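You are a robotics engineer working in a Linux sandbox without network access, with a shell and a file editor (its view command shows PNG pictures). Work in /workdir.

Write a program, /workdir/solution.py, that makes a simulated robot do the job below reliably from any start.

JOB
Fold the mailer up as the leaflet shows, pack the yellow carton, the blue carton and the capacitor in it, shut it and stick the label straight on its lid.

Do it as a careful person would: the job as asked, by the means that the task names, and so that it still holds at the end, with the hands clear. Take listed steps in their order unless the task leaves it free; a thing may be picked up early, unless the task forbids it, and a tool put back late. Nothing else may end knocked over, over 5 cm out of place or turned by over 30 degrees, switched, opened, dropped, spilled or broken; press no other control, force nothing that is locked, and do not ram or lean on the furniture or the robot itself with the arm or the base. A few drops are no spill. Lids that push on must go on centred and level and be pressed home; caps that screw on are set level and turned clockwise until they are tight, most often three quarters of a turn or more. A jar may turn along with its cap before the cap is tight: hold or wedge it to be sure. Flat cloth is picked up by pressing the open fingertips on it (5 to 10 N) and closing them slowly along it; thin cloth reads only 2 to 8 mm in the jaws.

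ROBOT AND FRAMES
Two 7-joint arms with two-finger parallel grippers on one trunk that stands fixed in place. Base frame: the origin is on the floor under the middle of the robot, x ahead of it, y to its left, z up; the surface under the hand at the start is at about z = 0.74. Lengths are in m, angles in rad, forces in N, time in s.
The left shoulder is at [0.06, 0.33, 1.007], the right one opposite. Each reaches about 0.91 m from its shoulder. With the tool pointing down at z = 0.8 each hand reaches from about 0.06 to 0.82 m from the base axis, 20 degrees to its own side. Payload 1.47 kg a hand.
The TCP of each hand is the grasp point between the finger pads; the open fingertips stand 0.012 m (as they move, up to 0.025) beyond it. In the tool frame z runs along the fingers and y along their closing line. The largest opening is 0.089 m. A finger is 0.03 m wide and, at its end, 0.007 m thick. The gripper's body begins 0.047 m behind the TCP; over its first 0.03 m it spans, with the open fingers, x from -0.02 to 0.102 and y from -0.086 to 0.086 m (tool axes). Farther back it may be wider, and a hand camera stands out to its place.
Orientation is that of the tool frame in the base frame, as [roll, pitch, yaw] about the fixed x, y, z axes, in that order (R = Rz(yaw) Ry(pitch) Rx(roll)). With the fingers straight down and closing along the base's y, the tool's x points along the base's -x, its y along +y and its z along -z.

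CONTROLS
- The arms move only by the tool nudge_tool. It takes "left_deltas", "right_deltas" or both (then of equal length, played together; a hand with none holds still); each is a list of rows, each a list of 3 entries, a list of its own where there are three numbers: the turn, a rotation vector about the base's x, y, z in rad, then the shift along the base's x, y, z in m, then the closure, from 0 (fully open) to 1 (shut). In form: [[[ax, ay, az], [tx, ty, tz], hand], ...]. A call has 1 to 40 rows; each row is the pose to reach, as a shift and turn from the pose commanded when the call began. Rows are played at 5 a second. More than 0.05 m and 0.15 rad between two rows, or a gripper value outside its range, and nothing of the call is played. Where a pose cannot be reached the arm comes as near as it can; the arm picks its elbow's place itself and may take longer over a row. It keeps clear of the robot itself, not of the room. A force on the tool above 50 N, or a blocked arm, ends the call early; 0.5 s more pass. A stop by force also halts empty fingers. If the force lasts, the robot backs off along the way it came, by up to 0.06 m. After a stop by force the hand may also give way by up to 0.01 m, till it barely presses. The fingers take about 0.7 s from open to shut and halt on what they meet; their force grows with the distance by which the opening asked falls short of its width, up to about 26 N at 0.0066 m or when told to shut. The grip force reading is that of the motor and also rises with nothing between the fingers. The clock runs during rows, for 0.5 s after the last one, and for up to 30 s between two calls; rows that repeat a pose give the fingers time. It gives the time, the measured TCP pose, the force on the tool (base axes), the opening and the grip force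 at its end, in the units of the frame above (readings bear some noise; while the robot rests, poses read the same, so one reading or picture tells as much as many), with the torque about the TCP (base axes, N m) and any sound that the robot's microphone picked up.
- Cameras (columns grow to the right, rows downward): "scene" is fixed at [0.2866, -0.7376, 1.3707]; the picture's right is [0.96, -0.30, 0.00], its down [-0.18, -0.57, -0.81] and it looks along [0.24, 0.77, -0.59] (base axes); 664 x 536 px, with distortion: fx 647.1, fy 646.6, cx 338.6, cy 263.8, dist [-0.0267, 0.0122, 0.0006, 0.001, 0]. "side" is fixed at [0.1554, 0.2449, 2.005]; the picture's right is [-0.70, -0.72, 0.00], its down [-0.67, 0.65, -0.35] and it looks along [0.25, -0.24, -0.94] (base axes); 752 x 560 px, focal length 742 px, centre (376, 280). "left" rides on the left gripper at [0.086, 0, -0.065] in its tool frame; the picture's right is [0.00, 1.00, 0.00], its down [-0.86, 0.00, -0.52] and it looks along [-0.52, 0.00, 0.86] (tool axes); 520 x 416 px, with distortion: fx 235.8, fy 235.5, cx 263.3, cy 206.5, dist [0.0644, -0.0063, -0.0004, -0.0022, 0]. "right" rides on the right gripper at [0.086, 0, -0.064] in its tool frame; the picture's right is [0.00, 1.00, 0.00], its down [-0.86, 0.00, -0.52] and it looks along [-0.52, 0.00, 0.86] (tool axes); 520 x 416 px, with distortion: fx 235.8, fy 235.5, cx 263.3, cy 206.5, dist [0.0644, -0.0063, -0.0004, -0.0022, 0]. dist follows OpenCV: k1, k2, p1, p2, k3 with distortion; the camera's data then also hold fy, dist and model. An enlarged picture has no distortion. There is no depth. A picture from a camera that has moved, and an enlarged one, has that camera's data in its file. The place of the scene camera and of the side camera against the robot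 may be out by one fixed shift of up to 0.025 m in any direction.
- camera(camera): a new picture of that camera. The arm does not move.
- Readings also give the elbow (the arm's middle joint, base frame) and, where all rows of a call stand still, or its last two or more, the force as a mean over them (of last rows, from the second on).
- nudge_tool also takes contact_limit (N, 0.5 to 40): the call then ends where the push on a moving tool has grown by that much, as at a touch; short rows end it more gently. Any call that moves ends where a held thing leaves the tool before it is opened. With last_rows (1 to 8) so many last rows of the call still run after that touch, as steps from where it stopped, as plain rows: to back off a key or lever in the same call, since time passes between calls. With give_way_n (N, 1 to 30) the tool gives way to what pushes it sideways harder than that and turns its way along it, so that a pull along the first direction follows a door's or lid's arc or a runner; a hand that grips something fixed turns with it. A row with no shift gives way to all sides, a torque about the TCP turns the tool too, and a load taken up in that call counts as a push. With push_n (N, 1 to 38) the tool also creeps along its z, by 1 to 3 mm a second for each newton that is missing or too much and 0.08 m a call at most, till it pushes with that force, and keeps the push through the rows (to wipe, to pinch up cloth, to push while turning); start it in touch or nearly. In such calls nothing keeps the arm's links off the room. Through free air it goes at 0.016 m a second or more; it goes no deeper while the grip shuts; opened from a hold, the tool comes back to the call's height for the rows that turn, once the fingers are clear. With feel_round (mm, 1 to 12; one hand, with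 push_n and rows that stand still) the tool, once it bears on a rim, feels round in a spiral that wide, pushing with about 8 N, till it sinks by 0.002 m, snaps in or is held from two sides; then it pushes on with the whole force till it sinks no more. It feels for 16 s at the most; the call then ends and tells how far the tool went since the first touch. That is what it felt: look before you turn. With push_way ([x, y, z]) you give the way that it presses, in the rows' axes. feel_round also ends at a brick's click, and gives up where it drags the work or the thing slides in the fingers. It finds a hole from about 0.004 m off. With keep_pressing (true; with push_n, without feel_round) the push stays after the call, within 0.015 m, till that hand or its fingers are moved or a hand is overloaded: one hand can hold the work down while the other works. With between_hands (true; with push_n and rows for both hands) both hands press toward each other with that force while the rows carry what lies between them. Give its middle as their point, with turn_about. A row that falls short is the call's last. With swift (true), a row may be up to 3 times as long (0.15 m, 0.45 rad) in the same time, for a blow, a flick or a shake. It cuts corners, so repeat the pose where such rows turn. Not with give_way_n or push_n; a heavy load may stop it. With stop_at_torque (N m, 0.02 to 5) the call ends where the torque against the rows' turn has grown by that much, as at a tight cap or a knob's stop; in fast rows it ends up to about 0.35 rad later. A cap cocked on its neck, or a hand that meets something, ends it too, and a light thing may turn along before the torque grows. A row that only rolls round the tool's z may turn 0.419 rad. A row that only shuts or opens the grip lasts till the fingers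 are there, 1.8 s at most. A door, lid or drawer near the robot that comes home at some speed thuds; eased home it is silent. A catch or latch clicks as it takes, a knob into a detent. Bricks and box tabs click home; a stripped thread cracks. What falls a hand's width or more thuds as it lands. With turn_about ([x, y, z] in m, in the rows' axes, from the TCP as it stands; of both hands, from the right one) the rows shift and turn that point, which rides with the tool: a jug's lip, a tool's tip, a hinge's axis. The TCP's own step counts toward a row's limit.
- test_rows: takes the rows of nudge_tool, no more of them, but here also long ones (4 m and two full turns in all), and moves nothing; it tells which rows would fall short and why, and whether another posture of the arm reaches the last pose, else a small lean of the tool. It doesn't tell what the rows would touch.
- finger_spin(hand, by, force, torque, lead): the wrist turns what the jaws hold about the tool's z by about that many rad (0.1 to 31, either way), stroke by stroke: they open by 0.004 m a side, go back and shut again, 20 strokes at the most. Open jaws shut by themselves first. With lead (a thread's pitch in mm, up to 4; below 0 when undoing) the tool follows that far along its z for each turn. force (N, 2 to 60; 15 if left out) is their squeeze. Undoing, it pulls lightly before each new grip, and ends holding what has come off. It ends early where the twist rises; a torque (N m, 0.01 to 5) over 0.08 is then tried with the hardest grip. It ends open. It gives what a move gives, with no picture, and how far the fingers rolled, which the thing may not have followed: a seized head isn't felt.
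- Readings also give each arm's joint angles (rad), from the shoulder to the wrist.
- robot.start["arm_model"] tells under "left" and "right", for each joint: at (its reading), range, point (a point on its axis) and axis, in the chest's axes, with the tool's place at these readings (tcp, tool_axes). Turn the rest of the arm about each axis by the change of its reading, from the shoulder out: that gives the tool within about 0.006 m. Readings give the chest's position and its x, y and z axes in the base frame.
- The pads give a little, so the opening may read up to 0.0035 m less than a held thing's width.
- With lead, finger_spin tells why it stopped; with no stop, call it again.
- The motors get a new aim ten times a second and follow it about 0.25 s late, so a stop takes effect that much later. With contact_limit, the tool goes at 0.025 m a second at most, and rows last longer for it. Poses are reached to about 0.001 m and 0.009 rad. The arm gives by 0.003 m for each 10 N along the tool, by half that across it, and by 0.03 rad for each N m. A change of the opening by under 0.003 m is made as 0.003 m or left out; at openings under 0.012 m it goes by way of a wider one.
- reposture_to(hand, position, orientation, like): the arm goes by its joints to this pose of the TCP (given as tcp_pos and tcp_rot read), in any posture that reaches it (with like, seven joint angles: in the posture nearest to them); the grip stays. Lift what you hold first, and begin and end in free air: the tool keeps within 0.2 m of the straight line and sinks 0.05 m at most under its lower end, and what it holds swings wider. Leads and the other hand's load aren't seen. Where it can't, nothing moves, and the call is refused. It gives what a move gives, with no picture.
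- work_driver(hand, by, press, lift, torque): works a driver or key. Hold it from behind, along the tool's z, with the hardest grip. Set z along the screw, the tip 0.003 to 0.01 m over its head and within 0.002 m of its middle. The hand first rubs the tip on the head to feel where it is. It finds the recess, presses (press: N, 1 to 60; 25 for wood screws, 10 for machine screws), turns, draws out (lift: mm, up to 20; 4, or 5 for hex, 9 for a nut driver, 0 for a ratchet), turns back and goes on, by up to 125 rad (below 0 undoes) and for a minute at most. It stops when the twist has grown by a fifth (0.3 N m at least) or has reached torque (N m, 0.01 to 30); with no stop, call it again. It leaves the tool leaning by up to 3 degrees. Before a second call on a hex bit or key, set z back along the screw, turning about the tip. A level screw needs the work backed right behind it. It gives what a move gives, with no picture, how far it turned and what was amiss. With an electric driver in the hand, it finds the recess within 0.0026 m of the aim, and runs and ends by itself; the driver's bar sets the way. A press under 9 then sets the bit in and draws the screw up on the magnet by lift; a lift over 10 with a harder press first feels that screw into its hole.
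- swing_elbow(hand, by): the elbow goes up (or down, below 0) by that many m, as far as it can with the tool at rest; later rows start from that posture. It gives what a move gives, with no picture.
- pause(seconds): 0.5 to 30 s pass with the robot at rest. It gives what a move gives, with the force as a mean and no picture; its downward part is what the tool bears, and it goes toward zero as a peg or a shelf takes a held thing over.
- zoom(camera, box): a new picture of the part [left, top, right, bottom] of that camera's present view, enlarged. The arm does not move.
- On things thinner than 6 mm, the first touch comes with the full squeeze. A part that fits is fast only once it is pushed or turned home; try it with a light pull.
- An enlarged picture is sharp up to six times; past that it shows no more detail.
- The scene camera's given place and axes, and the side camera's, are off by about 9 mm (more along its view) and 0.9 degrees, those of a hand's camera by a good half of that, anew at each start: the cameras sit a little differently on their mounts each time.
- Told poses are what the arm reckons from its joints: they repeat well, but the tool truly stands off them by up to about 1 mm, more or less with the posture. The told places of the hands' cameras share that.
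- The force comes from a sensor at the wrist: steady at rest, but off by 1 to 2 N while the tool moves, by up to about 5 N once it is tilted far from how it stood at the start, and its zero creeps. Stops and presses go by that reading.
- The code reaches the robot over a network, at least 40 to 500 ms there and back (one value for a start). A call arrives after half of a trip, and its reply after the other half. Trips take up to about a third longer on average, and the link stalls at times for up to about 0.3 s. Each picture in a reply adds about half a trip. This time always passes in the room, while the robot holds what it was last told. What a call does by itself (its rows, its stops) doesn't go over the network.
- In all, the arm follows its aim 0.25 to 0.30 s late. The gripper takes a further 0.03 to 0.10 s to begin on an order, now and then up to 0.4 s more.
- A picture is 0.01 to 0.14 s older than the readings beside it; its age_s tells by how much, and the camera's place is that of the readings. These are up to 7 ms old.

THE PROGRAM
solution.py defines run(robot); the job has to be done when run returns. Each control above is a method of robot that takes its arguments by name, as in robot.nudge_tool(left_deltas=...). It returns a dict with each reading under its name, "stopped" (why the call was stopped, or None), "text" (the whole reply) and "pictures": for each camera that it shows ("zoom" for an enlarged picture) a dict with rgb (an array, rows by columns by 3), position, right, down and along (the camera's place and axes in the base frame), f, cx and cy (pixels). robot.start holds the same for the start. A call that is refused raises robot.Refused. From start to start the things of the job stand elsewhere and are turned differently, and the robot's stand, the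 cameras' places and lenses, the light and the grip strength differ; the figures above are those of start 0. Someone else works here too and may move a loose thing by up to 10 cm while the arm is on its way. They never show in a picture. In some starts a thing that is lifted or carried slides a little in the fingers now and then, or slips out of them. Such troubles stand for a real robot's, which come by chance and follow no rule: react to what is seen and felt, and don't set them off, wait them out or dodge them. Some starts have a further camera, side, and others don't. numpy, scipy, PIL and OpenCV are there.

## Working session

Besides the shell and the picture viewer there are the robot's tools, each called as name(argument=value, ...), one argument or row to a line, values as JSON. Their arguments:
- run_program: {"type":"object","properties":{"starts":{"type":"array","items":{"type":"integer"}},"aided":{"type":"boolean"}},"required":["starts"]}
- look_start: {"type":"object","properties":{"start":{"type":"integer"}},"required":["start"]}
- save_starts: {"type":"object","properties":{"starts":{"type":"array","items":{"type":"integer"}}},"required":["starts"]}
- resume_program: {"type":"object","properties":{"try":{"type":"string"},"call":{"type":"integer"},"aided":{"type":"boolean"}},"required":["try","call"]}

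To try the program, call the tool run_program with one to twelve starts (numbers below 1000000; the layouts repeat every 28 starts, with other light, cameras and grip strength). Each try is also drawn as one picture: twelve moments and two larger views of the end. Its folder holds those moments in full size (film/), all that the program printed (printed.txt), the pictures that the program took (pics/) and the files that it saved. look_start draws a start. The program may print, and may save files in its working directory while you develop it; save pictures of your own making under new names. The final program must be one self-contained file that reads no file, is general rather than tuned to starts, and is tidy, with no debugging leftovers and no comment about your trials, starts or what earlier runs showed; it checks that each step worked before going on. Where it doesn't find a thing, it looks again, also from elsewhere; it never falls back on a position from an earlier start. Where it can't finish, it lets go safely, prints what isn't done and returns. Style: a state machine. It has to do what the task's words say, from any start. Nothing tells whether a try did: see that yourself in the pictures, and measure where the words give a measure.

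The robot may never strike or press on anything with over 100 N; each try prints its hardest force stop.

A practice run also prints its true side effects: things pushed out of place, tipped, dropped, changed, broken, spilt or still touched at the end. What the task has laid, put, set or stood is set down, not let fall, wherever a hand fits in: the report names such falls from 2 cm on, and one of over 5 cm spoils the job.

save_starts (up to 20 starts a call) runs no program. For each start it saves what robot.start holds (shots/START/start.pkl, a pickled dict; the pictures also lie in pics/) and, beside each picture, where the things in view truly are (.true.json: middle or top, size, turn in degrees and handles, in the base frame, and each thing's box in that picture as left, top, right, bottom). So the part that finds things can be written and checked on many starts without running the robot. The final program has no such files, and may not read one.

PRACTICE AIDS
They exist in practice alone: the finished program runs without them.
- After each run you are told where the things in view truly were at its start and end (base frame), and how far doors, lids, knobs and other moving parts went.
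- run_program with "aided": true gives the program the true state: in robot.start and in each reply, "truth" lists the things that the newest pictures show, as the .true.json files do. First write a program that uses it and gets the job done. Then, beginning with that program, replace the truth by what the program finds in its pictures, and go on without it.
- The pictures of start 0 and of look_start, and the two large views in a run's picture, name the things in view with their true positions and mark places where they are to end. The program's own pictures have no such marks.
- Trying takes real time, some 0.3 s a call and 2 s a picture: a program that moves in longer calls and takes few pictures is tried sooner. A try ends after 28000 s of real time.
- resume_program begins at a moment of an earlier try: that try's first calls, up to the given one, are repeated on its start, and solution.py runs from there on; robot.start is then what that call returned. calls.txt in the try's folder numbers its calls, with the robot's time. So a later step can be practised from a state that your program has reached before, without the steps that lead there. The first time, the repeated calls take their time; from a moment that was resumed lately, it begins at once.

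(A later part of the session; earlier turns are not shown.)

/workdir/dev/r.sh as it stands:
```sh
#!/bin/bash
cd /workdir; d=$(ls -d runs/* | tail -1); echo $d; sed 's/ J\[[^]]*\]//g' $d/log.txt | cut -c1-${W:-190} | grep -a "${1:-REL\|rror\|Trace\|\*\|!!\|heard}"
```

resume_program(
  try="runs/088_start179",
  call=475,
  aided=true,
)

```text
start 179: the program ran to its end; ended at 1198 s after 28 calls; force stops 0; side effects: none; picture: runs/110_start179/film.png
truly, at the start (base frame, m): mailer middle [0.597, 0.13, 0.741], turned 152.0 degrees; yellow carton middle [0.561, 0.48, 0.749], turned 149.0 degrees; mailer inside top [0.595, 0.127, 0.743], turned 152.0 degrees; blue carton middle [0.691, 0.353, 0.748], turned 123.0 degrees; capacitor middle [0.52, 0.334, 0.749], turned 99.0 degrees; label middle [0.509, -0.194, 0.816], turned -112.0 degrees; mailer right lid wing middle [0.437, 0.034, 0.741], turned to 0.0 degrees (shut 90.0, open 0.0); mailer tuck flap middle [0.486, -0.078, 0.741], turned to -0.0 degrees (shut 90.0, open 0.0); mailer right front ear middle [0.542, 0.25, 0.741], turned to -0.0 degrees (shut 90.0, open 0.0); mailer lid middle [0.521, -0.011, 0.741], turned to -0.0 degrees (shut 90.0, open 0.0); mailer right back ear middle [0.467, 0.109, 0.741], turned to 0.0 degrees (shut 90.0, open 0.0); mailer right inner wall middle [0.438, 0.215, 0.741], turned to -0.0 degrees (shut 90.0, open 0.0); mailer right wall top middle [0.466, 0.2, 0.741], turned to -0.0 degrees (shut 90.0, open 0.0); mailer back wall middle [0.559, 0.058, 0.741], turned to -0.0 degrees (shut 90.0, open 0.0); folded blue t-shirt middle [0.67, 0.733, 0.769], turned -89.0 degrees; folded blue t-shirt middle [0.666, 0.723, 0.749], turned -91.0 degrees
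truly, at the end (base frame, m): label middle [0.525, 0.206, 0.8], turned -86.0 degrees; mailer left wall top middle [0.52, 0.308, 0.8], turned to 91.3 degrees (shut 90.0, open 0.0); mailer left lid wing middle [0.521, 0.299, 0.777], turned to 93.9 degrees (shut 90.0, open 0.0); mailer left outer wall middle [0.519, 0.312, 0.771], turned to 89.5 degrees (shut 90.0, open 0.0); mailer left inner wall middle [0.52, 0.304, 0.772], turned to 88.0 degrees (shut 90.0, open 0.0); mailer right wall top middle [0.53, 0.143, 0.8], turned to 92.0 degrees (shut 90.0, open 0.0); mailer lid middle [0.525, 0.226, 0.798], turned to 91.5 degrees (shut 90.0, open 0.0); mailer right outer wall middle [0.53, 0.14, 0.771], turned to 89.5 degrees (shut 90.0, open 0.0); mailer right lid wing middle [0.531, 0.153, 0.777], turned to 94.6 degrees (shut 90.0, open 0.0); mailer right inner wall middle [0.53, 0.147, 0.772], turned to 87.3 degrees (shut 90.0, open 0.0); mailer back wall middle [0.576, 0.229, 0.771], turned to 91.1 degrees (shut 90.0, open 0.0); mailer tuck flap middle [0.476, 0.223, 0.77], turned to 88.1 degrees (shut 90.0, open 0.0); mailer front wall middle [0.473, 0.222, 0.771], turned to 89.3 degrees (shut 90.0, open 0.0); label feeder middle [0.554, -0.212, 0.777], turned -112.0 degrees; folded blue t-shirt middle [0.67, 0.733, 0.769], turned -89.0 degrees; folded blue t-shirt middle [0.666, 0.723, 0.749], turned -91.0 degrees
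truly, parts that move: mailer right lid wing turns from 90 (shut) to 0 (open) degrees: 0 at the start, 0 to 94.6 on the way, 94.6 at the end; mailer tuck flap turns from 90 (shut) to 0 (open) degrees: -0 at the start, -0 to 88.4 on the way, 88.1 at the end; mailer right front ear turns from 90 (shut) to 0 (open) degrees: -0 at the start, -0 to -0 on the way, -0 at the end; mailer lid turns from 90 (shut) to 0 (open) degrees: -0 at the start, -0 to 91.5 on the way, 91.5 at the end; mailer right back ear turns from 90 (shut) to 0 (open) degrees: 0 at the start, 0 to 0 on the way, 0 at the end; mailer right inner wall turns from 90 (shut) to 0 (open) degrees: -0 at the start, -0 to 87.3 on the way, 87.3 at the end; mailer right wall top turns from 90 (shut) to 0 (open) degrees: -0 at the start, -0 to 92 on the way, 92 at the end; mailer back wall turns from 90 (shut) to 0 (open) degrees: -0 at the start, -0 to 91.2 on the way, 91.1 at the end
     ~~~~~~~~~~~~~~~~~~~~~^^^^^^^^^^^^^^^^^^^^^^^^^^^^^^^^^^^^^^^^^^^^^^^^^^^^^^^^^^^^^^^^^^^^^^^^^^
  File "solution.py", line 2116, in g
    s.calls += 1; z = s.last = f(**kw); s.take(z); return z
                               ~^^^^^^
           ~~~~~~~~~~~~^^
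Refused: the controller broke the call off; the robot may have moved
```

```bash
cd /workdir && W=130 dev/r.sh 'REL\|force\|rror\|body\|heard\|\*\|bear'
```

```text
runs/110_start179
  . 5 t1141 body r [19.8,-22.6,92.3] [-0.4,2.1,1] g0.4 | lid=91 F=89 tuck=88 Rtop=92 Rw=95 Rin=87 Rout=90 Ltop=91 B=91 Lw=94 Lfe=8
  . 6 t1144 body r [19.7,-22.5,67.1] [-0.4,1.9,1.2] g0.4 | 
REL laid label on lid [20,-1.4,3] tilt 0 yaw 0.00
  . 9 t1152 bear l [19.4,18.9,61.5] [1.4,-0.8,6] g0.0 | 
REL pinned label on lid [20,-1.4,3] tilt 1 yaw 0.00
  . 10 t1155 body l [19.4,18.9,61.5] [1.5,-0.9,7] g0.0 r [20.2,-19.9,71.4] [-1,1.8,1.2] g10.1 | 
REL opened label on lid [20,-1.4,3] tilt 2 yaw 0.00
  . 11 t1156 body l [19.4,18.9,61.5] [1.4,-0.9,6.9] g0.0 r [19.6,-22.1,71.8] [-0.4,1.7,0.9] g10.1 | 
REL withdrawn -2 label on lid [20,-1.4,4] tilt 7 yaw 0.00
  . 12 t1157 body l [19.4,18.9,61.5] [1.3,-0.9,7] g0.0 r [19.2,-24.7,71.9] [-0.7,2,1.4] g10.1 | 
REL withdrawn -4 label on lid [20,-1.4,4] tilt 7 yaw 0.00
  . 13 t1158 body l [19.4,18.9,61.5] [1.4,-0.9,7] g0.0 r [20,-25.5,71.9] [-0.5,1.8,1.5] g10.1 | 
REL withdrawn -6 label on lid [20,-1.4,3] tilt 5 yaw 0.00
  . 14 t1159 body l [19.4,18.9,61.5] [1.3,-0.9,6.9] g0.0 r [19.5,-27.7,72.2] [-0.7,1.7,0.9] g10.1 | 
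REL withdrawn -8 label on lid [20,-1.4,3] tilt 4 yaw 0.00
  . 15 t1160 body l [19.4,18.9,61.5] [1.3,-0.9,7] g0.0 r [19.9,-29.8,72] [-0.3,2.1,0.9] g10.1 | 
REL withdrawn -10 label on lid [20,-1.4,4] tilt 7 yaw 0.00
  . 16 t1161 body l [19.4,18.9,61.5] [1.4,-0.9,7] g0.0 r [19.4,-32.4,72.3] [-0.8,2.5,1.9] g9.7 | 
REL withdrawn -13 label on lid [20,-1.4,2] tilt 3 yaw 0.00
  . 17 t1164 body l [19.4,18.9,61.5] [1.4,-1,7] g0.0 r [19.8,-50.1,71.8] [-0.4,1.8,0.9] g10.1 | 
REL withdrawn -30 label on lid [20,-1.4,2] tilt 3 yaw 0.00
  . 18 t1166 body l [19.4,19,61.5] [1.5,-0.9,7] g0.0 r [19.6,-122.4,211.5] [-0.6,1.8,0.8] g0.0 | 
REL left alone label on lid [20,-1.4,2] tilt 3 yaw 0.00
  * 27 t1192 tilt_test l [-142.6,-0.5,178.8] [1.1,-0.3,1.4] g0.0 r [129.5,11.7,168.7] [0.2,0.3,0.5] g0.0 | right hand : row 8 (row
    try: body(job)
  File "solution.py", line 2301, in body
    stop, paths = self.attempt(paths, **options)
    out = _att(self, paths, *a, **k); r = self.reply; job = G['job']
    self.reply = self.robot.nudge_tool(**{h + '_deltas': self.deltas(h, r) for h, r in part.items()}, **options)
    s.calls += 1; z = s.last = f(**kw); s.take(z); return z
```

```bash
cd /workdir && wc -l dev/*.py && grep -n "def " dev/job.py && cat dev/patch_tilt.py
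```

```text
    13 dev/build.py
    20 dev/clear.py
    89 dev/dbg.py
   474 dev/exp_back.py
   422 dev/exp_ears.py
   556 dev/exp_label.py
   558 dev/exp_lid.py
    41 dev/exp_tail.py
   418 dev/exp_walls.py
   170 dev/folds.py
   147 dev/harness.py
   883 dev/job.py
    17 dev/joints.py
    37 dev/kin.py
    33 dev/lib0.py
   108 dev/lib1.py
    20 dev/lint.py
    32 dev/margins.py
   111 dev/model.py
    14 dev/mont.py
   309 dev/motion.py
    22 dev/offline.py
    26 dev/ops.py
    16 dev/patch_tilt.py
    51 dev/patch_truth.py
     7 dev/pics.py
     6 dev/places.py
   223 dev/plan.py
    25 dev/regress.py
    31 dev/show.py
   187 dev/steps.py
    18 dev/vis.py
   391 dev/vision.py
  5475 total
39:    def __init__(self, robot):
47:    def run(self, state='survey'):
63:    def enter(self, state):
71:    def resting(self, hand, spin, gap=0.0):
75:    def waiting(self, hand):
82:    def way_to(self, hand, path):
86:    def loitering(self, busy):
91:    def set_elbow(self, hand, spin, elbow):
95:    def travel(self, paths, **options):
103:    def approach(self, hand, path, work=(), elbow=0, **options):
119:    def view_from(self, poses):
122:    def rest(self, *hands):
130:    def rise(self, hand):
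134:    def along(self, u, v, z):
137:    def back_out(self, hand):
153:    def withdraw(self):
167:    def release(self):
172:    def pin(self, hand, pose, force):
176:    def hold_side_panel(self):
182:    def hold_rim(self):
193:    def on_rim(self):
196:    def astray(self):
200:    def hold_wall(self, hand, wall):
219:    def station(self, hand, target, distance, facing):
224:    def look(self, expected=(), slack=4.0, facing=False):
243:    def assume(self, angles):
246:    def overview(self, stations):
253:    def look_at_label(self):
266:    def survey(self):
295:    def views_of(self, at, solids=None):
302:    def identify(self, name, views, allowed):
316:    def search_table(self, name):
320:    def search(self, name):
327:    def others(self, name):
330:    def tall_room(self):
334:    def fetch(self, name, for_packing, shallow=False):
366:    def put_down(self, name, hand, goal, way_in=()):
388:    def lying(self, name, x, y, yaw):
392:    def set_aside(self, name, hand, taken, near):
399:    def way_inside(self, hand, grasp, u, height):
406:    def put_in(self, name, u):
418:    def reach_in(self, hand, path, **options):
429:    def shift_item(self, name, hand, goal):
443:    def look_inside(self, name, hand):
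457:    def pack(self, name, goal):
476:    def check_contents(self):
484:    def near_mailer(self, name, margin):
489:    def drag(self, stroke):
504:    def align(self):
523:    def lift_by_friction(self):
540:    def start_creases(self):
565:    def raise_lid(self):
579:    def fold_back(self):
595:    def fold_front(self):
610:    def swing_flap(self, hand, pose_at, start, top, way_in):
619:    def fold_ears(self, side):
630:    def raise_side(self, side):
652:    def roll_side(self, side):
691:    def fold_wing(self, side):
701:    def fold_tuck(self):
722:    def reopen(self, way_down):
730:    def lower_lid(self):
754:    def shut_lid(self):
772:    def peeling(self, pitch):
781:    def laying(self):
786:    def find_posture(self, spin, ways):
795:    def holds_label(self):
798:    def peel_label(self):
820:    def label_place(self):
823:    def look_at_lid(self, raised):
831:    def stick_label(self):
835:        def lay(v, z, gap=0):
863:    def smooth_label(self):
874:    def inspect(self):
882:def run(robot):

def rel(job, tag):
    T = G['r'].fresh
    if 'label' in T and 'mailer' in T:
        d = 1000 * (np.array(T['label']['centre']) - T['mailer']['centre']) @ job.mailer.frame.axes
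        t = T['mailer'].get('tilt', 0)
        log('REL', tag, 'label on box', np.array([d[0], d[1] * cos(t) + d[2] * sin(t), d[2] * cos(t) - d[1] * sin(t)]), 'tilts', T['label'].get('tilt'), t)
    else: log('REL', tag, list(T))
def tilt_test(job):
    arms, F = job.arms, job.mailer.frame
    def at(u, z, lv): return {h: F.pose((s * u, 0, z), FACING[h], (s * 15, lv)) for h, s in SIDES.items()}
    job.rest(*HANDS)
    for h, p in at(150, 200, 0).items(): arms.reposture(h, p, 1)
    arms.move({h: [at(115, 100, 20)[h], at(115, 32, 20)[h]] for h in HANDS}, leeway=30); arms.move(at(86, 32, 20), step=5, leeway=30)
    arms.move(at(86, 130, 20), step=10, leeway=30); rel(job, 'lifted')
    arms.move(at(86, 130, -35), swing=3, leeway=40, dwell=5); rel(job, 'tilted')
```

```bash
cd /workdir && cat dev/motion.py
```

```text
"""Folds a mailer, packs three things in it, shuts it and sticks a label on its lid.

The job is a state machine (STATES and Job, at the end). Before it come the means that it uses:
moving the arms, a model of the mailer, finding things with the hands' cameras, planning the room
on the table, and the hands' poses for each fold.
"""
import re

import cv2
import numpy as np
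from scipy.spatial.transform import Rotation

# Lengths are in mm and angles in degrees; metres and radians appear only at the robot's interface.
HANDS = ('left', 'right')
SIDES = {'left': -1, 'right': 1}
OTHER = {'left': 'right', 'right': 'left'}
TABLE_Z = 740.0
FULL_GAP = 89.0
UP = np.array([0.0, 0.0, 1.0])
LEFT_TOOL, TOUCHED = 'left the tool', 'as much as was asked'


def sin(a):
    return np.sin(np.radians(a))


def cos(a):
    return np.cos(np.radians(a))


def wrap(a):
    return (a + 180.0) % 360.0 - 180.0


def unit(v):
    v = np.asarray(v, float)
    return v / np.linalg.norm(v)


def level(bearing):
    """The horizontal unit vector with this bearing."""
    return np.array([cos(bearing), sin(bearing)])


def turn(vector):
    """Rotation matrix of a rotation vector in degrees."""
    return cv2.Rodrigues(np.radians(np.asarray(vector, float)))[0]


def yaw_matrix(a):
    return np.array([[cos(a), -sin(a), 0.0], [sin(a), cos(a), 0.0], [0.0, 0.0, 1.0]])


def tip_reach(gap):
    """How far the fingertips stand beyond the TCP at this opening."""
    return np.sqrt(55.0 ** 2 - (gap / 2 - 9.0) ** 2) - 29.9


def spin_and_lean(axes, near):
    """Splits a hand's orientation into its lean and the spin that lies closest to `near`."""
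    back = -axes[:, 2]
    lean = back[:2] / max(np.hypot(*back[:2]), 1e-9) * np.degrees(np.arccos(np.clip(back[2], -1, 1)))
    upright = turn([lean[1], -lean[0], 0]) @ axes
    return near + wrap(np.degrees(np.arctan2(upright[1, 0], upright[0, 0])) - near), lean


class Pose:
    """A hand's pose: where its working point is, how it is turned and how far it is open.

    spin is the bearing of the hand's camera and is not wrapped, so that it also tells which way
    round the wrist has to roll. lean is the tilt of the hand's body, as a horizontal vector.
    point is the working point in tool axes, from the middle between the fingertips.
    """

    def __init__(self, at, spin, lean=(0, 0), gap=0.0, point=(0, 0, 0)):
        self.at = np.array(at, float)
        self.spin = float(spin)
        self.lean = np.array(lean, float)
        self.gap = float(gap)
        self.point = np.array(point, float)

    @property
    def axes(self):
        return turn([-self.lean[1], self.lean[0], 0]) @ yaw_matrix(self.spin) @ np.diag([1.0, -1.0, -1.0])

    @property
    def tcp(self):
        return self.at - self.axes @ (self.point + UP * tip_reach(self.gap))

    def but(self, **changes):
        return Pose(**{**vars(self), **changes})

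    def moved(self, shift):
        return self.but(at=self.at + shift)

    def about(self, point):
        """The same pose, described by another working point."""
        return self.but(at=self.at + self.axes @ (np.asarray(point) - self.point), point=point)

    def turned(self, vector, centre):
        """The pose swung by a rotation vector round a point."""
        spin, lean = spin_and_lean(turn(vector) @ self.axes, self.spin)
        return self.but(at=centre + turn(vector) @ (self.at - centre), spin=spin, lean=lean)

    def toward(self, other, share):
        return Pose(**{k: v + (getattr(other, k) - v) * share for k, v in vars(self).items()})


class Frame:
    """A frame that lies on the table."""

    def __init__(self, x, y, yaw, z=TABLE_Z):
        self.origin = np.array([x, y, z], float)
        self.yaw = wrap(float(yaw))
        self.axes = yaw_matrix(yaw)

    def world(self, p):
        return self.origin + np.asarray(p, float) @ self.axes.T

    def local(self, p):
        return (np.asarray(p, float) - self.origin) @ self.axes

    def pose(self, at, spin, lean=(0, 0), gap=0.0, point=(0, 0, 0)):
        return Pose(self.world(at), spin + self.yaw, self.axes[:2, :2] @ lean, gap, point)


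class Setback(Exception):
    """A step has not gone as it should. `redo` names an earlier state to go back to."""

    def __init__(self, reason, redo=None):
        super().__init__(reason)
        self.redo = redo


class OutOfReach(Setback):
    """An arm does not get to a pose from the posture that it is in."""


def check(condition, complaint, redo=None):
    if not condition:
        raise Setback(complaint, redo)


def shoulder(hand):
    return np.array([60.0, -330.0 * SIDES[hand], 1007.0])


def heading(hand, point):
    way = point - shoulder(hand)
    return np.degrees(np.arctan2(way[..., 1], way[..., 0]))


def overreach(hand, tip, pointing):
    """By how much a fingertip's place and direction lie beyond what the arm reaches with ease."""
    wrist = tip - 271 * pointing - shoulder(hand)
    along = (wrist * pointing).sum(-1)
    across = np.sqrt(np.maximum((wrist ** 2).sum(-1) - along ** 2, 0))
    return np.maximum(np.hypot(along, across - 76) - 622, 0)


def within_reach(hand, pose):
    """The pose, drawn toward the shoulder if the arm would be stretched there."""
    tip = pose.about((0, 0, 0)).at
    inward = unit((shoulder(hand) - tip) * [1, 1, 0])
    return pose.moved(inward * 1.3 * overreach(hand, tip - 15 * inward, pose.axes[:, 2]))


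def easy_spin(hand, spin, at, limit=150.0):
    """The spin nearest to this one that keeps the wrist's roll away from its stops."""
    middle = heading(hand, at)
    return float(np.clip(spin, middle - limit, middle + limit))


class Arms:
    """Moves the two hands through lists of poses and keeps the latest readings."""

    def __init__(self, robot):
        self.robot = robot
        self.reply = robot.start
        self.aim, self.bearing, self.clicks = {}, {}, 0
        for hand in HANDS:
            self.aim[hand] = self.measured(hand)

    def gap(self, hand):
        return 1000 * self.reply[hand + '_finger_gap']

    def force(self, hand):
        return np.array(self.reply.get(hand + '_mean force', self.reply[hand + '_force']))

    def measured(self, hand):
        axes = Rotation.from_euler('xyz', self.reply[hand + '_tcp_rot']).as_matrix()
        tcp = 1000 * np.array(self.reply[hand + '_tcp_pos'])
        near = heading(hand, tcp) - SIDES[hand] * np.degrees(self.reply[hand + '_joint angles'][6])
        gap = np.clip(self.gap(hand), 0, FULL_GAP)
        return Pose(tcp + axes[:, 2] * tip_reach(gap), *spin_and_lean(axes, near), gap)

    def resync(self, hand):
        """Take the measured pose as the commanded one, keeping the opening that was asked for."""
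        old, now = self.aim[hand], self.measured(hand)
        tip = now.tcp + now.axes[:, 2] * tip_reach(old.gap)
        self.aim[hand] = now.but(at=tip, gap=old.gap).about(old.point)

    def awkward(self, hand, elbow):
        """Whether the shoulder has wound itself up, or the elbow is not on the side that is wanted."""
        swing, raised, twist = np.degrees(self.reply[hand + '_joint angles'][:3])
        return max(abs(swing - 20), abs(twist)) > 105 or elbow != 0 and elbow * sin(raised) * sin(twist) < 0.3

    def reposture(self, hand, pose, elbow=0):
        """Go to a pose with the elbow up (0), out to the side (1) or in toward the chest (-1)."""
        way, s = heading(hand, pose.at), SIDES[hand]
        like = [s * way + 70 * elbow, -15 - 25 * abs(elbow), -55 * elbow, 124, -32 * elbow, 77,
                s * (way - pose.spin) + 28 * elbow]
        try:
            self.reply = self.robot.reposture_to(
                hand=hand, position=(pose.tcp / 1000).tolist(), like=np.radians(like).tolist(),
                orientation=Rotation.from_matrix(pose.axes).as_euler('xyz').tolist())
        except self.robot.Refused:
            return
        self.resync(hand)
        check(not self.reply['stopped'], self.reply['stopped'])

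    def rows(self, paths, step, swing):
        here = {hand: self.aim[hand] for hand in paths}
        rows = {hand: [] for hand in paths}
        for k in range(max(map(len, paths.values()))):
            goal = {hand: path[min(k, len(path) - 1)] for hand, path in paths.items()}
            count = 1
            for hand, b in goal.items():
                a = here[hand] = here[hand].about(b.point)
                angle = abs(b.spin - a.spin) + np.linalg.norm(b.lean - a.lean)
                way = np.linalg.norm(b.at - a.at) + np.radians(angle) * np.linalg.norm(b.tcp - b.at)
                only_rolls = np.linalg.norm(b.tcp - a.tcp) + np.linalg.norm(b.lean - a.lean) < 1e-3
                count = max(count, abs(b.spin - a.spin) / 23 if only_rolls else max(way / step, angle / swing))
            count = int(np.ceil(count - 1e-6))
            for hand, b in goal.items():
                rows[hand] += [here[hand].toward(b, (i + 1) / count) for i in range(count)]
            here = goal
        return rows

    def deltas(self, hand, poses):
        start = self.aim[hand]
        return [[Rotation.from_matrix(p.axes @ start.axes.T).as_rotvec().tolist(),
                 ((p.tcp - start.tcp) / 1000).tolist(), float(np.clip(1 - p.gap / FULL_GAP, 0, 1))] for p in poses]

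    def attempt(self, paths, step=36.0, swing=8.0, dwell=1, **options):
        """Play a list of poses for each hand named. Gives the reason of a stop and the rows that are left."""
        rows = self.rows(paths, step, swing)
        count = max(map(len, rows.values()))
        for k in range(0, count + dwell, 40):
            part = {hand: (r + r[-1:] * dwell)[k:k + 40] for hand, r in rows.items()}
            self.reply = self.robot.nudge_tool(**{h + '_deltas': self.deltas(h, r) for h, r in part.items()}, **options)
            self.aim.update({hand: r[-1] for hand, r in part.items()})
            self.clicks += self.reply['text'].count('click')
            stop = self.reply['stopped'] or ' '.join(re.findall(r'.*short by.*', self.reply['text']))
            if stop:
                row = re.search(r'row (\d+)', stop)
                done = min(k + (int(row.group(1)) if row else 1), count) - 1
                self.aim.update({hand: r[done] for hand, r in rows.items()})
                for hand in HANDS:
                    if hand + ' hand' in stop or self.reply['stopped'] and (hand in paths or LEFT_TOOL not in stop):
                        self.resync(hand)
                return stop, {hand: r[done + (not self.reply['stopped']):] for hand, r in rows.items()}
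        return None, {}

    def move(self, paths, carrying=False, leeway=6.0, **options):
        """Move each hand named to a pose or through a list of poses. Tells whether a touch has ended the move.

        Any other stop is a setback, but for card that slips off an empty hand, or a row short by under `leeway`.
        """
        paths = {hand: path if isinstance(path, list) else [path] for hand, path in paths.items()}
        for _ in range(16):
            if not paths:
                return False
            stop, paths = self.attempt(paths, **options)
            if not stop or TOUCHED in stop:
                return bool(stop)
            if self.reply['stopped'] and (carrying or LEFT_TOOL not in stop):
                self.bearing.clear()
                break
            if any(max(1000 * float(way), 60 * float(angle)) > leeway
                   for way, angle in re.findall(r'short by ([\d.]+) m and ([\d.]+) rad', stop)):
                break
            if not all(paths.values()):
                return False
        raise Setback(stop) if self.reply['stopped'] else OutOfReach(stop)

    def misses(self, hand, poses):
        """How many steps of a path the arm would fall short of, from the posture that it is in."""
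        rows = self.rows({hand: poses}, 900, 100)[hand]
        rows = [rows[k] for k in np.unique(np.linspace(0, len(rows) - 1, 40).round().astype(int))]
        text = self.robot.test_rows(**{hand + '_deltas': self.deltas(hand, rows)})['text']
        return sum(len(numbers.split(',')) for numbers in re.findall(r'fall short: row ([\d, ]+)', text))

    def bear(self, hand, force):
        """Press straight down and keep pressing. The shift makes up for the arm's sideways give."""
        shift = unit((shoulder(hand) - self.aim[hand].at) * [1, 1, 0]) * 0.3 * force
        self.move({hand: self.aim[hand].moved(shift)}, step=1.2, dwell=6,
                  push_n=force, push_way=[0, 0, -1], keep_pressing=True)
        self.bearing[hand] = shift, force

    def ease(self, hand):
        """Take the pressure off without dragging what lies under the hand."""
        if hand in self.bearing:
            shift, force = self.bearing.pop(hand)
            self.move({hand: self.aim[hand].moved(UP * 0.65 * force - shift)}, step=6)
            self.resync(hand)

    def wait(self, seconds):
        self.reply = self.robot.pause(seconds=seconds)
```

```bash
cd /workdir && sed -n 1,265p dev/job.py
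```

```text
# ---------------------------------------------------------------- the job
FLOOR = Frame(0, 0, 0)
# Each state: what it achieves, the method that does it, and that method's arguments.
STATES = {
    'survey': ('find the things on the table', 'survey'),
    'align': ('lay the blank out in front of the robot', 'align'),
    'crease': ('raise the front and the back wall off the table', 'start_creases'),
    'lid': ('raise the lid off the table', 'raise_lid'),
    'back': ('fold the back wall up', 'fold_back'),
    'front': ('fold the front wall up', 'fold_front'),
    'right ears': ('fold the right ears in', 'fold_ears', 'right'),
    'left ears': ('fold the left ears in', 'fold_ears', 'left'),
    'left side': ('raise the left side', 'raise_side', 'left'),
    'left lock': ('roll the left side wall in', 'roll_side', 'left'),
    'right side': ('raise the right side', 'raise_side', 'right'),
    'right lock': ('roll the right side wall in', 'roll_side', 'right'),
    'yellow': ('pack the yellow carton', 'pack', 'yellow carton', -47.5),
    'blue': ('pack the blue carton', 'pack', 'blue carton', 45.0),
    'capacitor': ('pack the capacitor', 'pack', 'capacitor', -2.0),
    'contents': ('see that all three things lie in the mailer', 'check_contents'),
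    'right wing': ('fold the right wing in', 'fold_wing', 'right'),
    'left wing': ('fold the left wing in', 'fold_wing', 'left'),
    'tuck': ('fold the tuck flap in', 'fold_tuck'),
    'shut': ('shut the lid', 'shut_lid'),
    'peel': ('take the label off its feeder', 'peel_label'),
    'stick': ('stick the label straight on the lid', 'stick_label'),
    'smooth': ('press the label down', 'smooth_label'),
    'inspect': ('see the lid shut and the label straight on it', 'inspect')}
TRIES = 6
# Where the hands' cameras overlook the table from: x, y (to either side), height and lean, in two rounds.
STATIONS = ((340, 200, 350, 6), (560, 200, 330, -10)), ((420, 330, 380, 0), (520, 110, 380, -8))
# How far from the mailer's middle the items may reach without meeting a wing or the tuck flap.
ROOM_INSIDE = 71.0, 46.0


class Job:
    def __init__(self, robot):
        self.robot = robot
        self.arms = Arms(robot)
        self.eyes = Eyes(robot, self.arms)
        self.place = Frame(470, 0, -90)
        self.mailer = self.table = self.label = self.hold = None
        self.items, self.working, self.unsure, self.aside = {}, (), False, {}

    def run(self, state='survey'):
        order, failures = list(STATES), dict.fromkeys(STATES, 0)
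        while state:
            try:
                self.enter(state)
                state = dict(zip(order, order[1:])).get(state)
            except (Setback, self.robot.Refused, ValueError, cv2.error) as trouble:
                print(f'{state}: {trouble}')
                failures[state] += 1
                self.withdraw()
                if failures[state] >= TRIES:
                    print('Not done:', '; '.join(STATES[name][0] for name in order[order.index(state):]))
                    return
                state = getattr(trouble, 'redo', None) or state
        print('The mailer is folded, packed, shut and labelled.')

    def enter(self, state):
        _, method, *arguments = STATES[state]
        if self.unsure and state != 'survey':
            self.look({name: self.mailer.angles[name] for name in self.working})
        self.working, self.unsure, self.aside = (), False, {}
        getattr(self, method)(*arguments)

    # ------------------------------------------------------------ getting about
    def resting(self, hand, spin, gap=0.0):
        at = self.place.world((SIDES[hand] * (230 + self.aside.get(hand, 0)), -80, 260))
        return Pose(at, easy_spin(hand, spin, at), gap=gap)

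    def waiting(self, hand):
        """Where a hand goes when it has nothing to do. With the label in it, it stays turned as it is."""
        now = self.arms.aim[hand]
        if self.hold == (hand, 'label'):
            return now.but(at=self.place.world((200, 40, 240)))
        return self.resting(hand, now.spin)

    def way_to(self, hand, path):
        """A path, reached by way of the hand's resting place, where the wrist rolls."""
        return [self.resting(hand, pose.spin, path[0].gap) for pose in (self.arms.aim[hand], path[0])] + path

    def loitering(self, busy):
        """Paths that take the other hands, if they are in free air, to their resting places."""
        return {hand: [self.waiting(hand)] for hand, now in self.arms.aim.items() if hand not in busy
                and now.at[2] > TABLE_Z + 200 and np.linalg.norm(now.at - self.waiting(hand).at) > 40}

    def set_elbow(self, hand, spin, elbow):
        self.rest(hand, *self.loitering([hand]))
        self.arms.reposture(hand, self.resting(hand, spin), elbow)

    def travel(self, paths, **options):
        """From free air along the given paths."""
        for hand, path in paths.items():
            if self.arms.awkward(hand, 0):
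                self.set_elbow(hand, path[0].spin, 0)
        ways = {hand: self.way_to(hand, path) for hand, path in paths.items()}
        self.arms.move({**self.loitering(paths), **ways}, **options)

    def approach(self, hand, path, work=(), elbow=0, **options):
        """From free air along a path, with the elbow placed so that the arm also gets through the poses of its work."""
        arms, misses = self.arms, {}
        if SIDES[hand] * (path[-1].spin - heading(hand, path[-1].at)) > 122:
            elbow = 1
        arms.move(self.loitering([hand]))
        for side in dict.fromkeys((elbow, 0, 1, -1)):
            if misses or arms.awkward(hand, side):
                self.set_elbow(hand, path[0].spin, side)
            misses[side] = arms.misses(hand, self.way_to(hand, [*path, *work]))
            if not misses[side]:
                break
        if min(misses, key=misses.get) != side:
            self.set_elbow(hand, path[0].spin, min(misses, key=misses.get))
        arms.move({hand: self.way_to(hand, path)}, **options)

    def view_from(self, poses):
        self.travel({hand: [within_reach(hand, pose)] for hand, pose in poses.items()}, leeway=60)

    def rest(self, *hands):
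        poses = {hand: self.waiting(hand) for hand in hands}
        try:
            self.arms.move(poses)
        except OutOfReach:
            for hand, pose in poses.items():
                self.arms.reposture(hand, pose)

    def rise(self, hand):
        pose = self.arms.aim[hand]
        self.arms.move({hand: within_reach(hand, pose.moved(UP * max(TABLE_Z + 240 - pose.at[2], 0)))}, leeway=40)

    def along(self, u, v, z):
        return self.mailer.frame.axes @ (u, v, z)

    def back_out(self, hand):
        """Let go of whatever is between the fingers, draw them out lengthwise and go up."""
        arms = self.arms
        arms.ease(hand)
        pose = arms.aim[hand]
        if arms.gap(hand) > pose.gap + 1.2:
            pose = pose.but(gap=min(arms.gap(hand) + (10 if arms.gap(hand) > 20 else 30), FULL_GAP))
            arms.move({hand: pose})
        if pose.at[2] < TABLE_Z + 230:
            try:
                arms.move({hand: pose.moved(-45 * pose.axes[:, 2])}, leeway=20)
            except OutOfReach:
                arms.move({hand: arms.aim[hand].moved(UP * 45).but(lean=(0, 0))}, leeway=20)
            self.rise(hand)
        self.rest(hand)

    def withdraw(self):
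        """Take both hands away from the work after a setback, the holding one last. Only the label is not let go."""
        for hand in sorted(HANDS, key=lambda h: bool(self.hold) and h == self.hold[0]):
            for _ in range(3):
                try:
                    self.back_out(hand)
                    break
                except (Setback, self.robot.Refused):
                    self.arms.resync(hand)
        self.unsure = True
        if self.hold != ('right', 'label') or not self.holds_label():
            self.hold = None

    # ------------------------------------------------------------ holding the mailer
    def release(self):
        if self.hold:
            self.back_out(self.hold[0])
            self.hold = None

    def pin(self, hand, pose, force):
        self.approach(hand, [pose.moved(UP * z) for z in (110, 30, 14, 8, 4, 1.5)])
        self.arms.bear(hand, force)

    def hold_side_panel(self):
        if self.hold != ('right', 'panel'):
            self.release()
            self.hold = 'right', 'panel'
            self.pin('right', pin_pose(self.mailer, 165, 0, AWAY, (15, 0)), 26)

    def hold_rim(self):
        if self.hold == ('right', 'rim') and self.on_rim():
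            return
        if self.astray():
            self.hold_wall('right', 'side')
        self.release()
        self.hold = 'right', 'rim'
        self.pin('right', rim_pose(self.mailer), 11)
        self.look()
        check(self.on_rim(), 'the fingers have missed the front wall\'s edge')

    def on_rim(self):
        return self.arms.measured('right').at[2] > TABLE_Z + WALL - 12

    def astray(self):
        frame = self.mailer.frame
        return np.linalg.norm(frame.origin - self.place.origin) > 35 or abs(wrap(frame.yaw - self.place.yaw)) > 10

    def hold_wall(self, hand, wall):
        """Grip the front or a side wall, draw the mailer back to its place if it has strayed, and press it down."""
        if self.hold == (hand, wall):
            return
        self.release()
        arms, self.hold = self.arms, (hand, wall)
        pose = wall_pose(self.mailer, hand, wall)
        above = pose.moved(-40 * pose.axes[:, 2])
        self.approach(hand, [within_reach(hand, above.moved(UP * 90)), above, pose])
        arms.move({hand: pose.but(gap=0)})
        check(abs(arms.gap(hand) - (10.5 if wall == 'side' else 3.5)) < 2.5, f'the fingers are not on the {wall} wall')
        if self.astray():
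            self.mailer = Mailer(self.place, self.mailer.angles)
            arms.move({hand: wall_pose(self.mailer, hand, wall).but(gap=0)}, step=8, swing=3)
        arms.bear(hand, 12)
        self.assume({'front': 88})
        self.look(facing=wall == 'front')

    # ------------------------------------------------------------ looking
    def station(self, hand, target, distance, facing):
        s = SIDES[hand]
        tilt, spin = ((s * 8, -20), FACING[hand] - s * 28) if facing else ((s * 38, -12), OUTWARD[hand])
        return self.eyes.aimed(hand, target, self.place.axes[:2, :2] @ tilt, distance, spin + self.place.yaw)

    def look(self, expected=(), slack=4.0, facing=False):
        """Measure the mailer with the free hands' cameras. `expected` guesses at folds that have changed."""
        expected = dict(expected)
        guess = self.mailer.folded(expected)
        hands = [hand for hand in HANDS if not self.hold or hand != self.hold[0]]
        for slack, give in ((slack, 3.0), (30.0, 15.0), (6.0, 8.0), (30.0, 15.0), (6.0, 8.0)):
            flat = guess.angles['back'] < 60
            target = guess.frame.world(MIDDLE if flat else (0, 15, 50))
            self.view_from({hand: self.station(hand, target, 400 if flat else 345, facing) for hand in hands})
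            views = [self.eyes.shoot(hand, guess.solids(), 15 + 5 * slack) for hand in hands]
            creases = {**dict.fromkeys(guess.springy(), give), **dict.fromkeys(expected, 30.0)}
            seen, fit = fit_mailer(views, guess, slack, creases)
            if slack > 20:
                guess = Mailer(seen.frame, guess.angles)
            elif fit.support > 0.5:
                self.mailer = seen
                return seen.angles
        raise Setback('the mailer does not look as it should')

    def assume(self, angles):
        self.mailer = self.mailer.folded(angles)

    def overview(self, stations):
        views = []
        for x, y, z, lean in stations:
            self.view_from({hand: FLOOR.pose((x, -s * y, z), s * 180, (lean, 0)) for hand, s in SIDES.items()})
            views += [self.eyes.shoot(hand) for hand in HANDS]
        return views

    def look_at_label(self):
        for distance in (210, 340, 210):
            at = self.label.frame.origin
            spin = heading('right', at) - 60
            self.view_from({'right': self.eyes.aimed('right', at, (-8, -8), distance, spin, FULL_GAP)})
            views = [self.eyes.shoot('right', self.label.solids(), 0.45 * distance)]
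            label, fit = fit_item(views, 'label', find_label(views)[1], 8)
            if fit.support > 0.6:
                moved, self.label = np.linalg.norm(label.frame.origin - at), label
                if distance == 210 and moved < 45:
                    return
        raise Setback('the label is not to be seen on its feeder')
```

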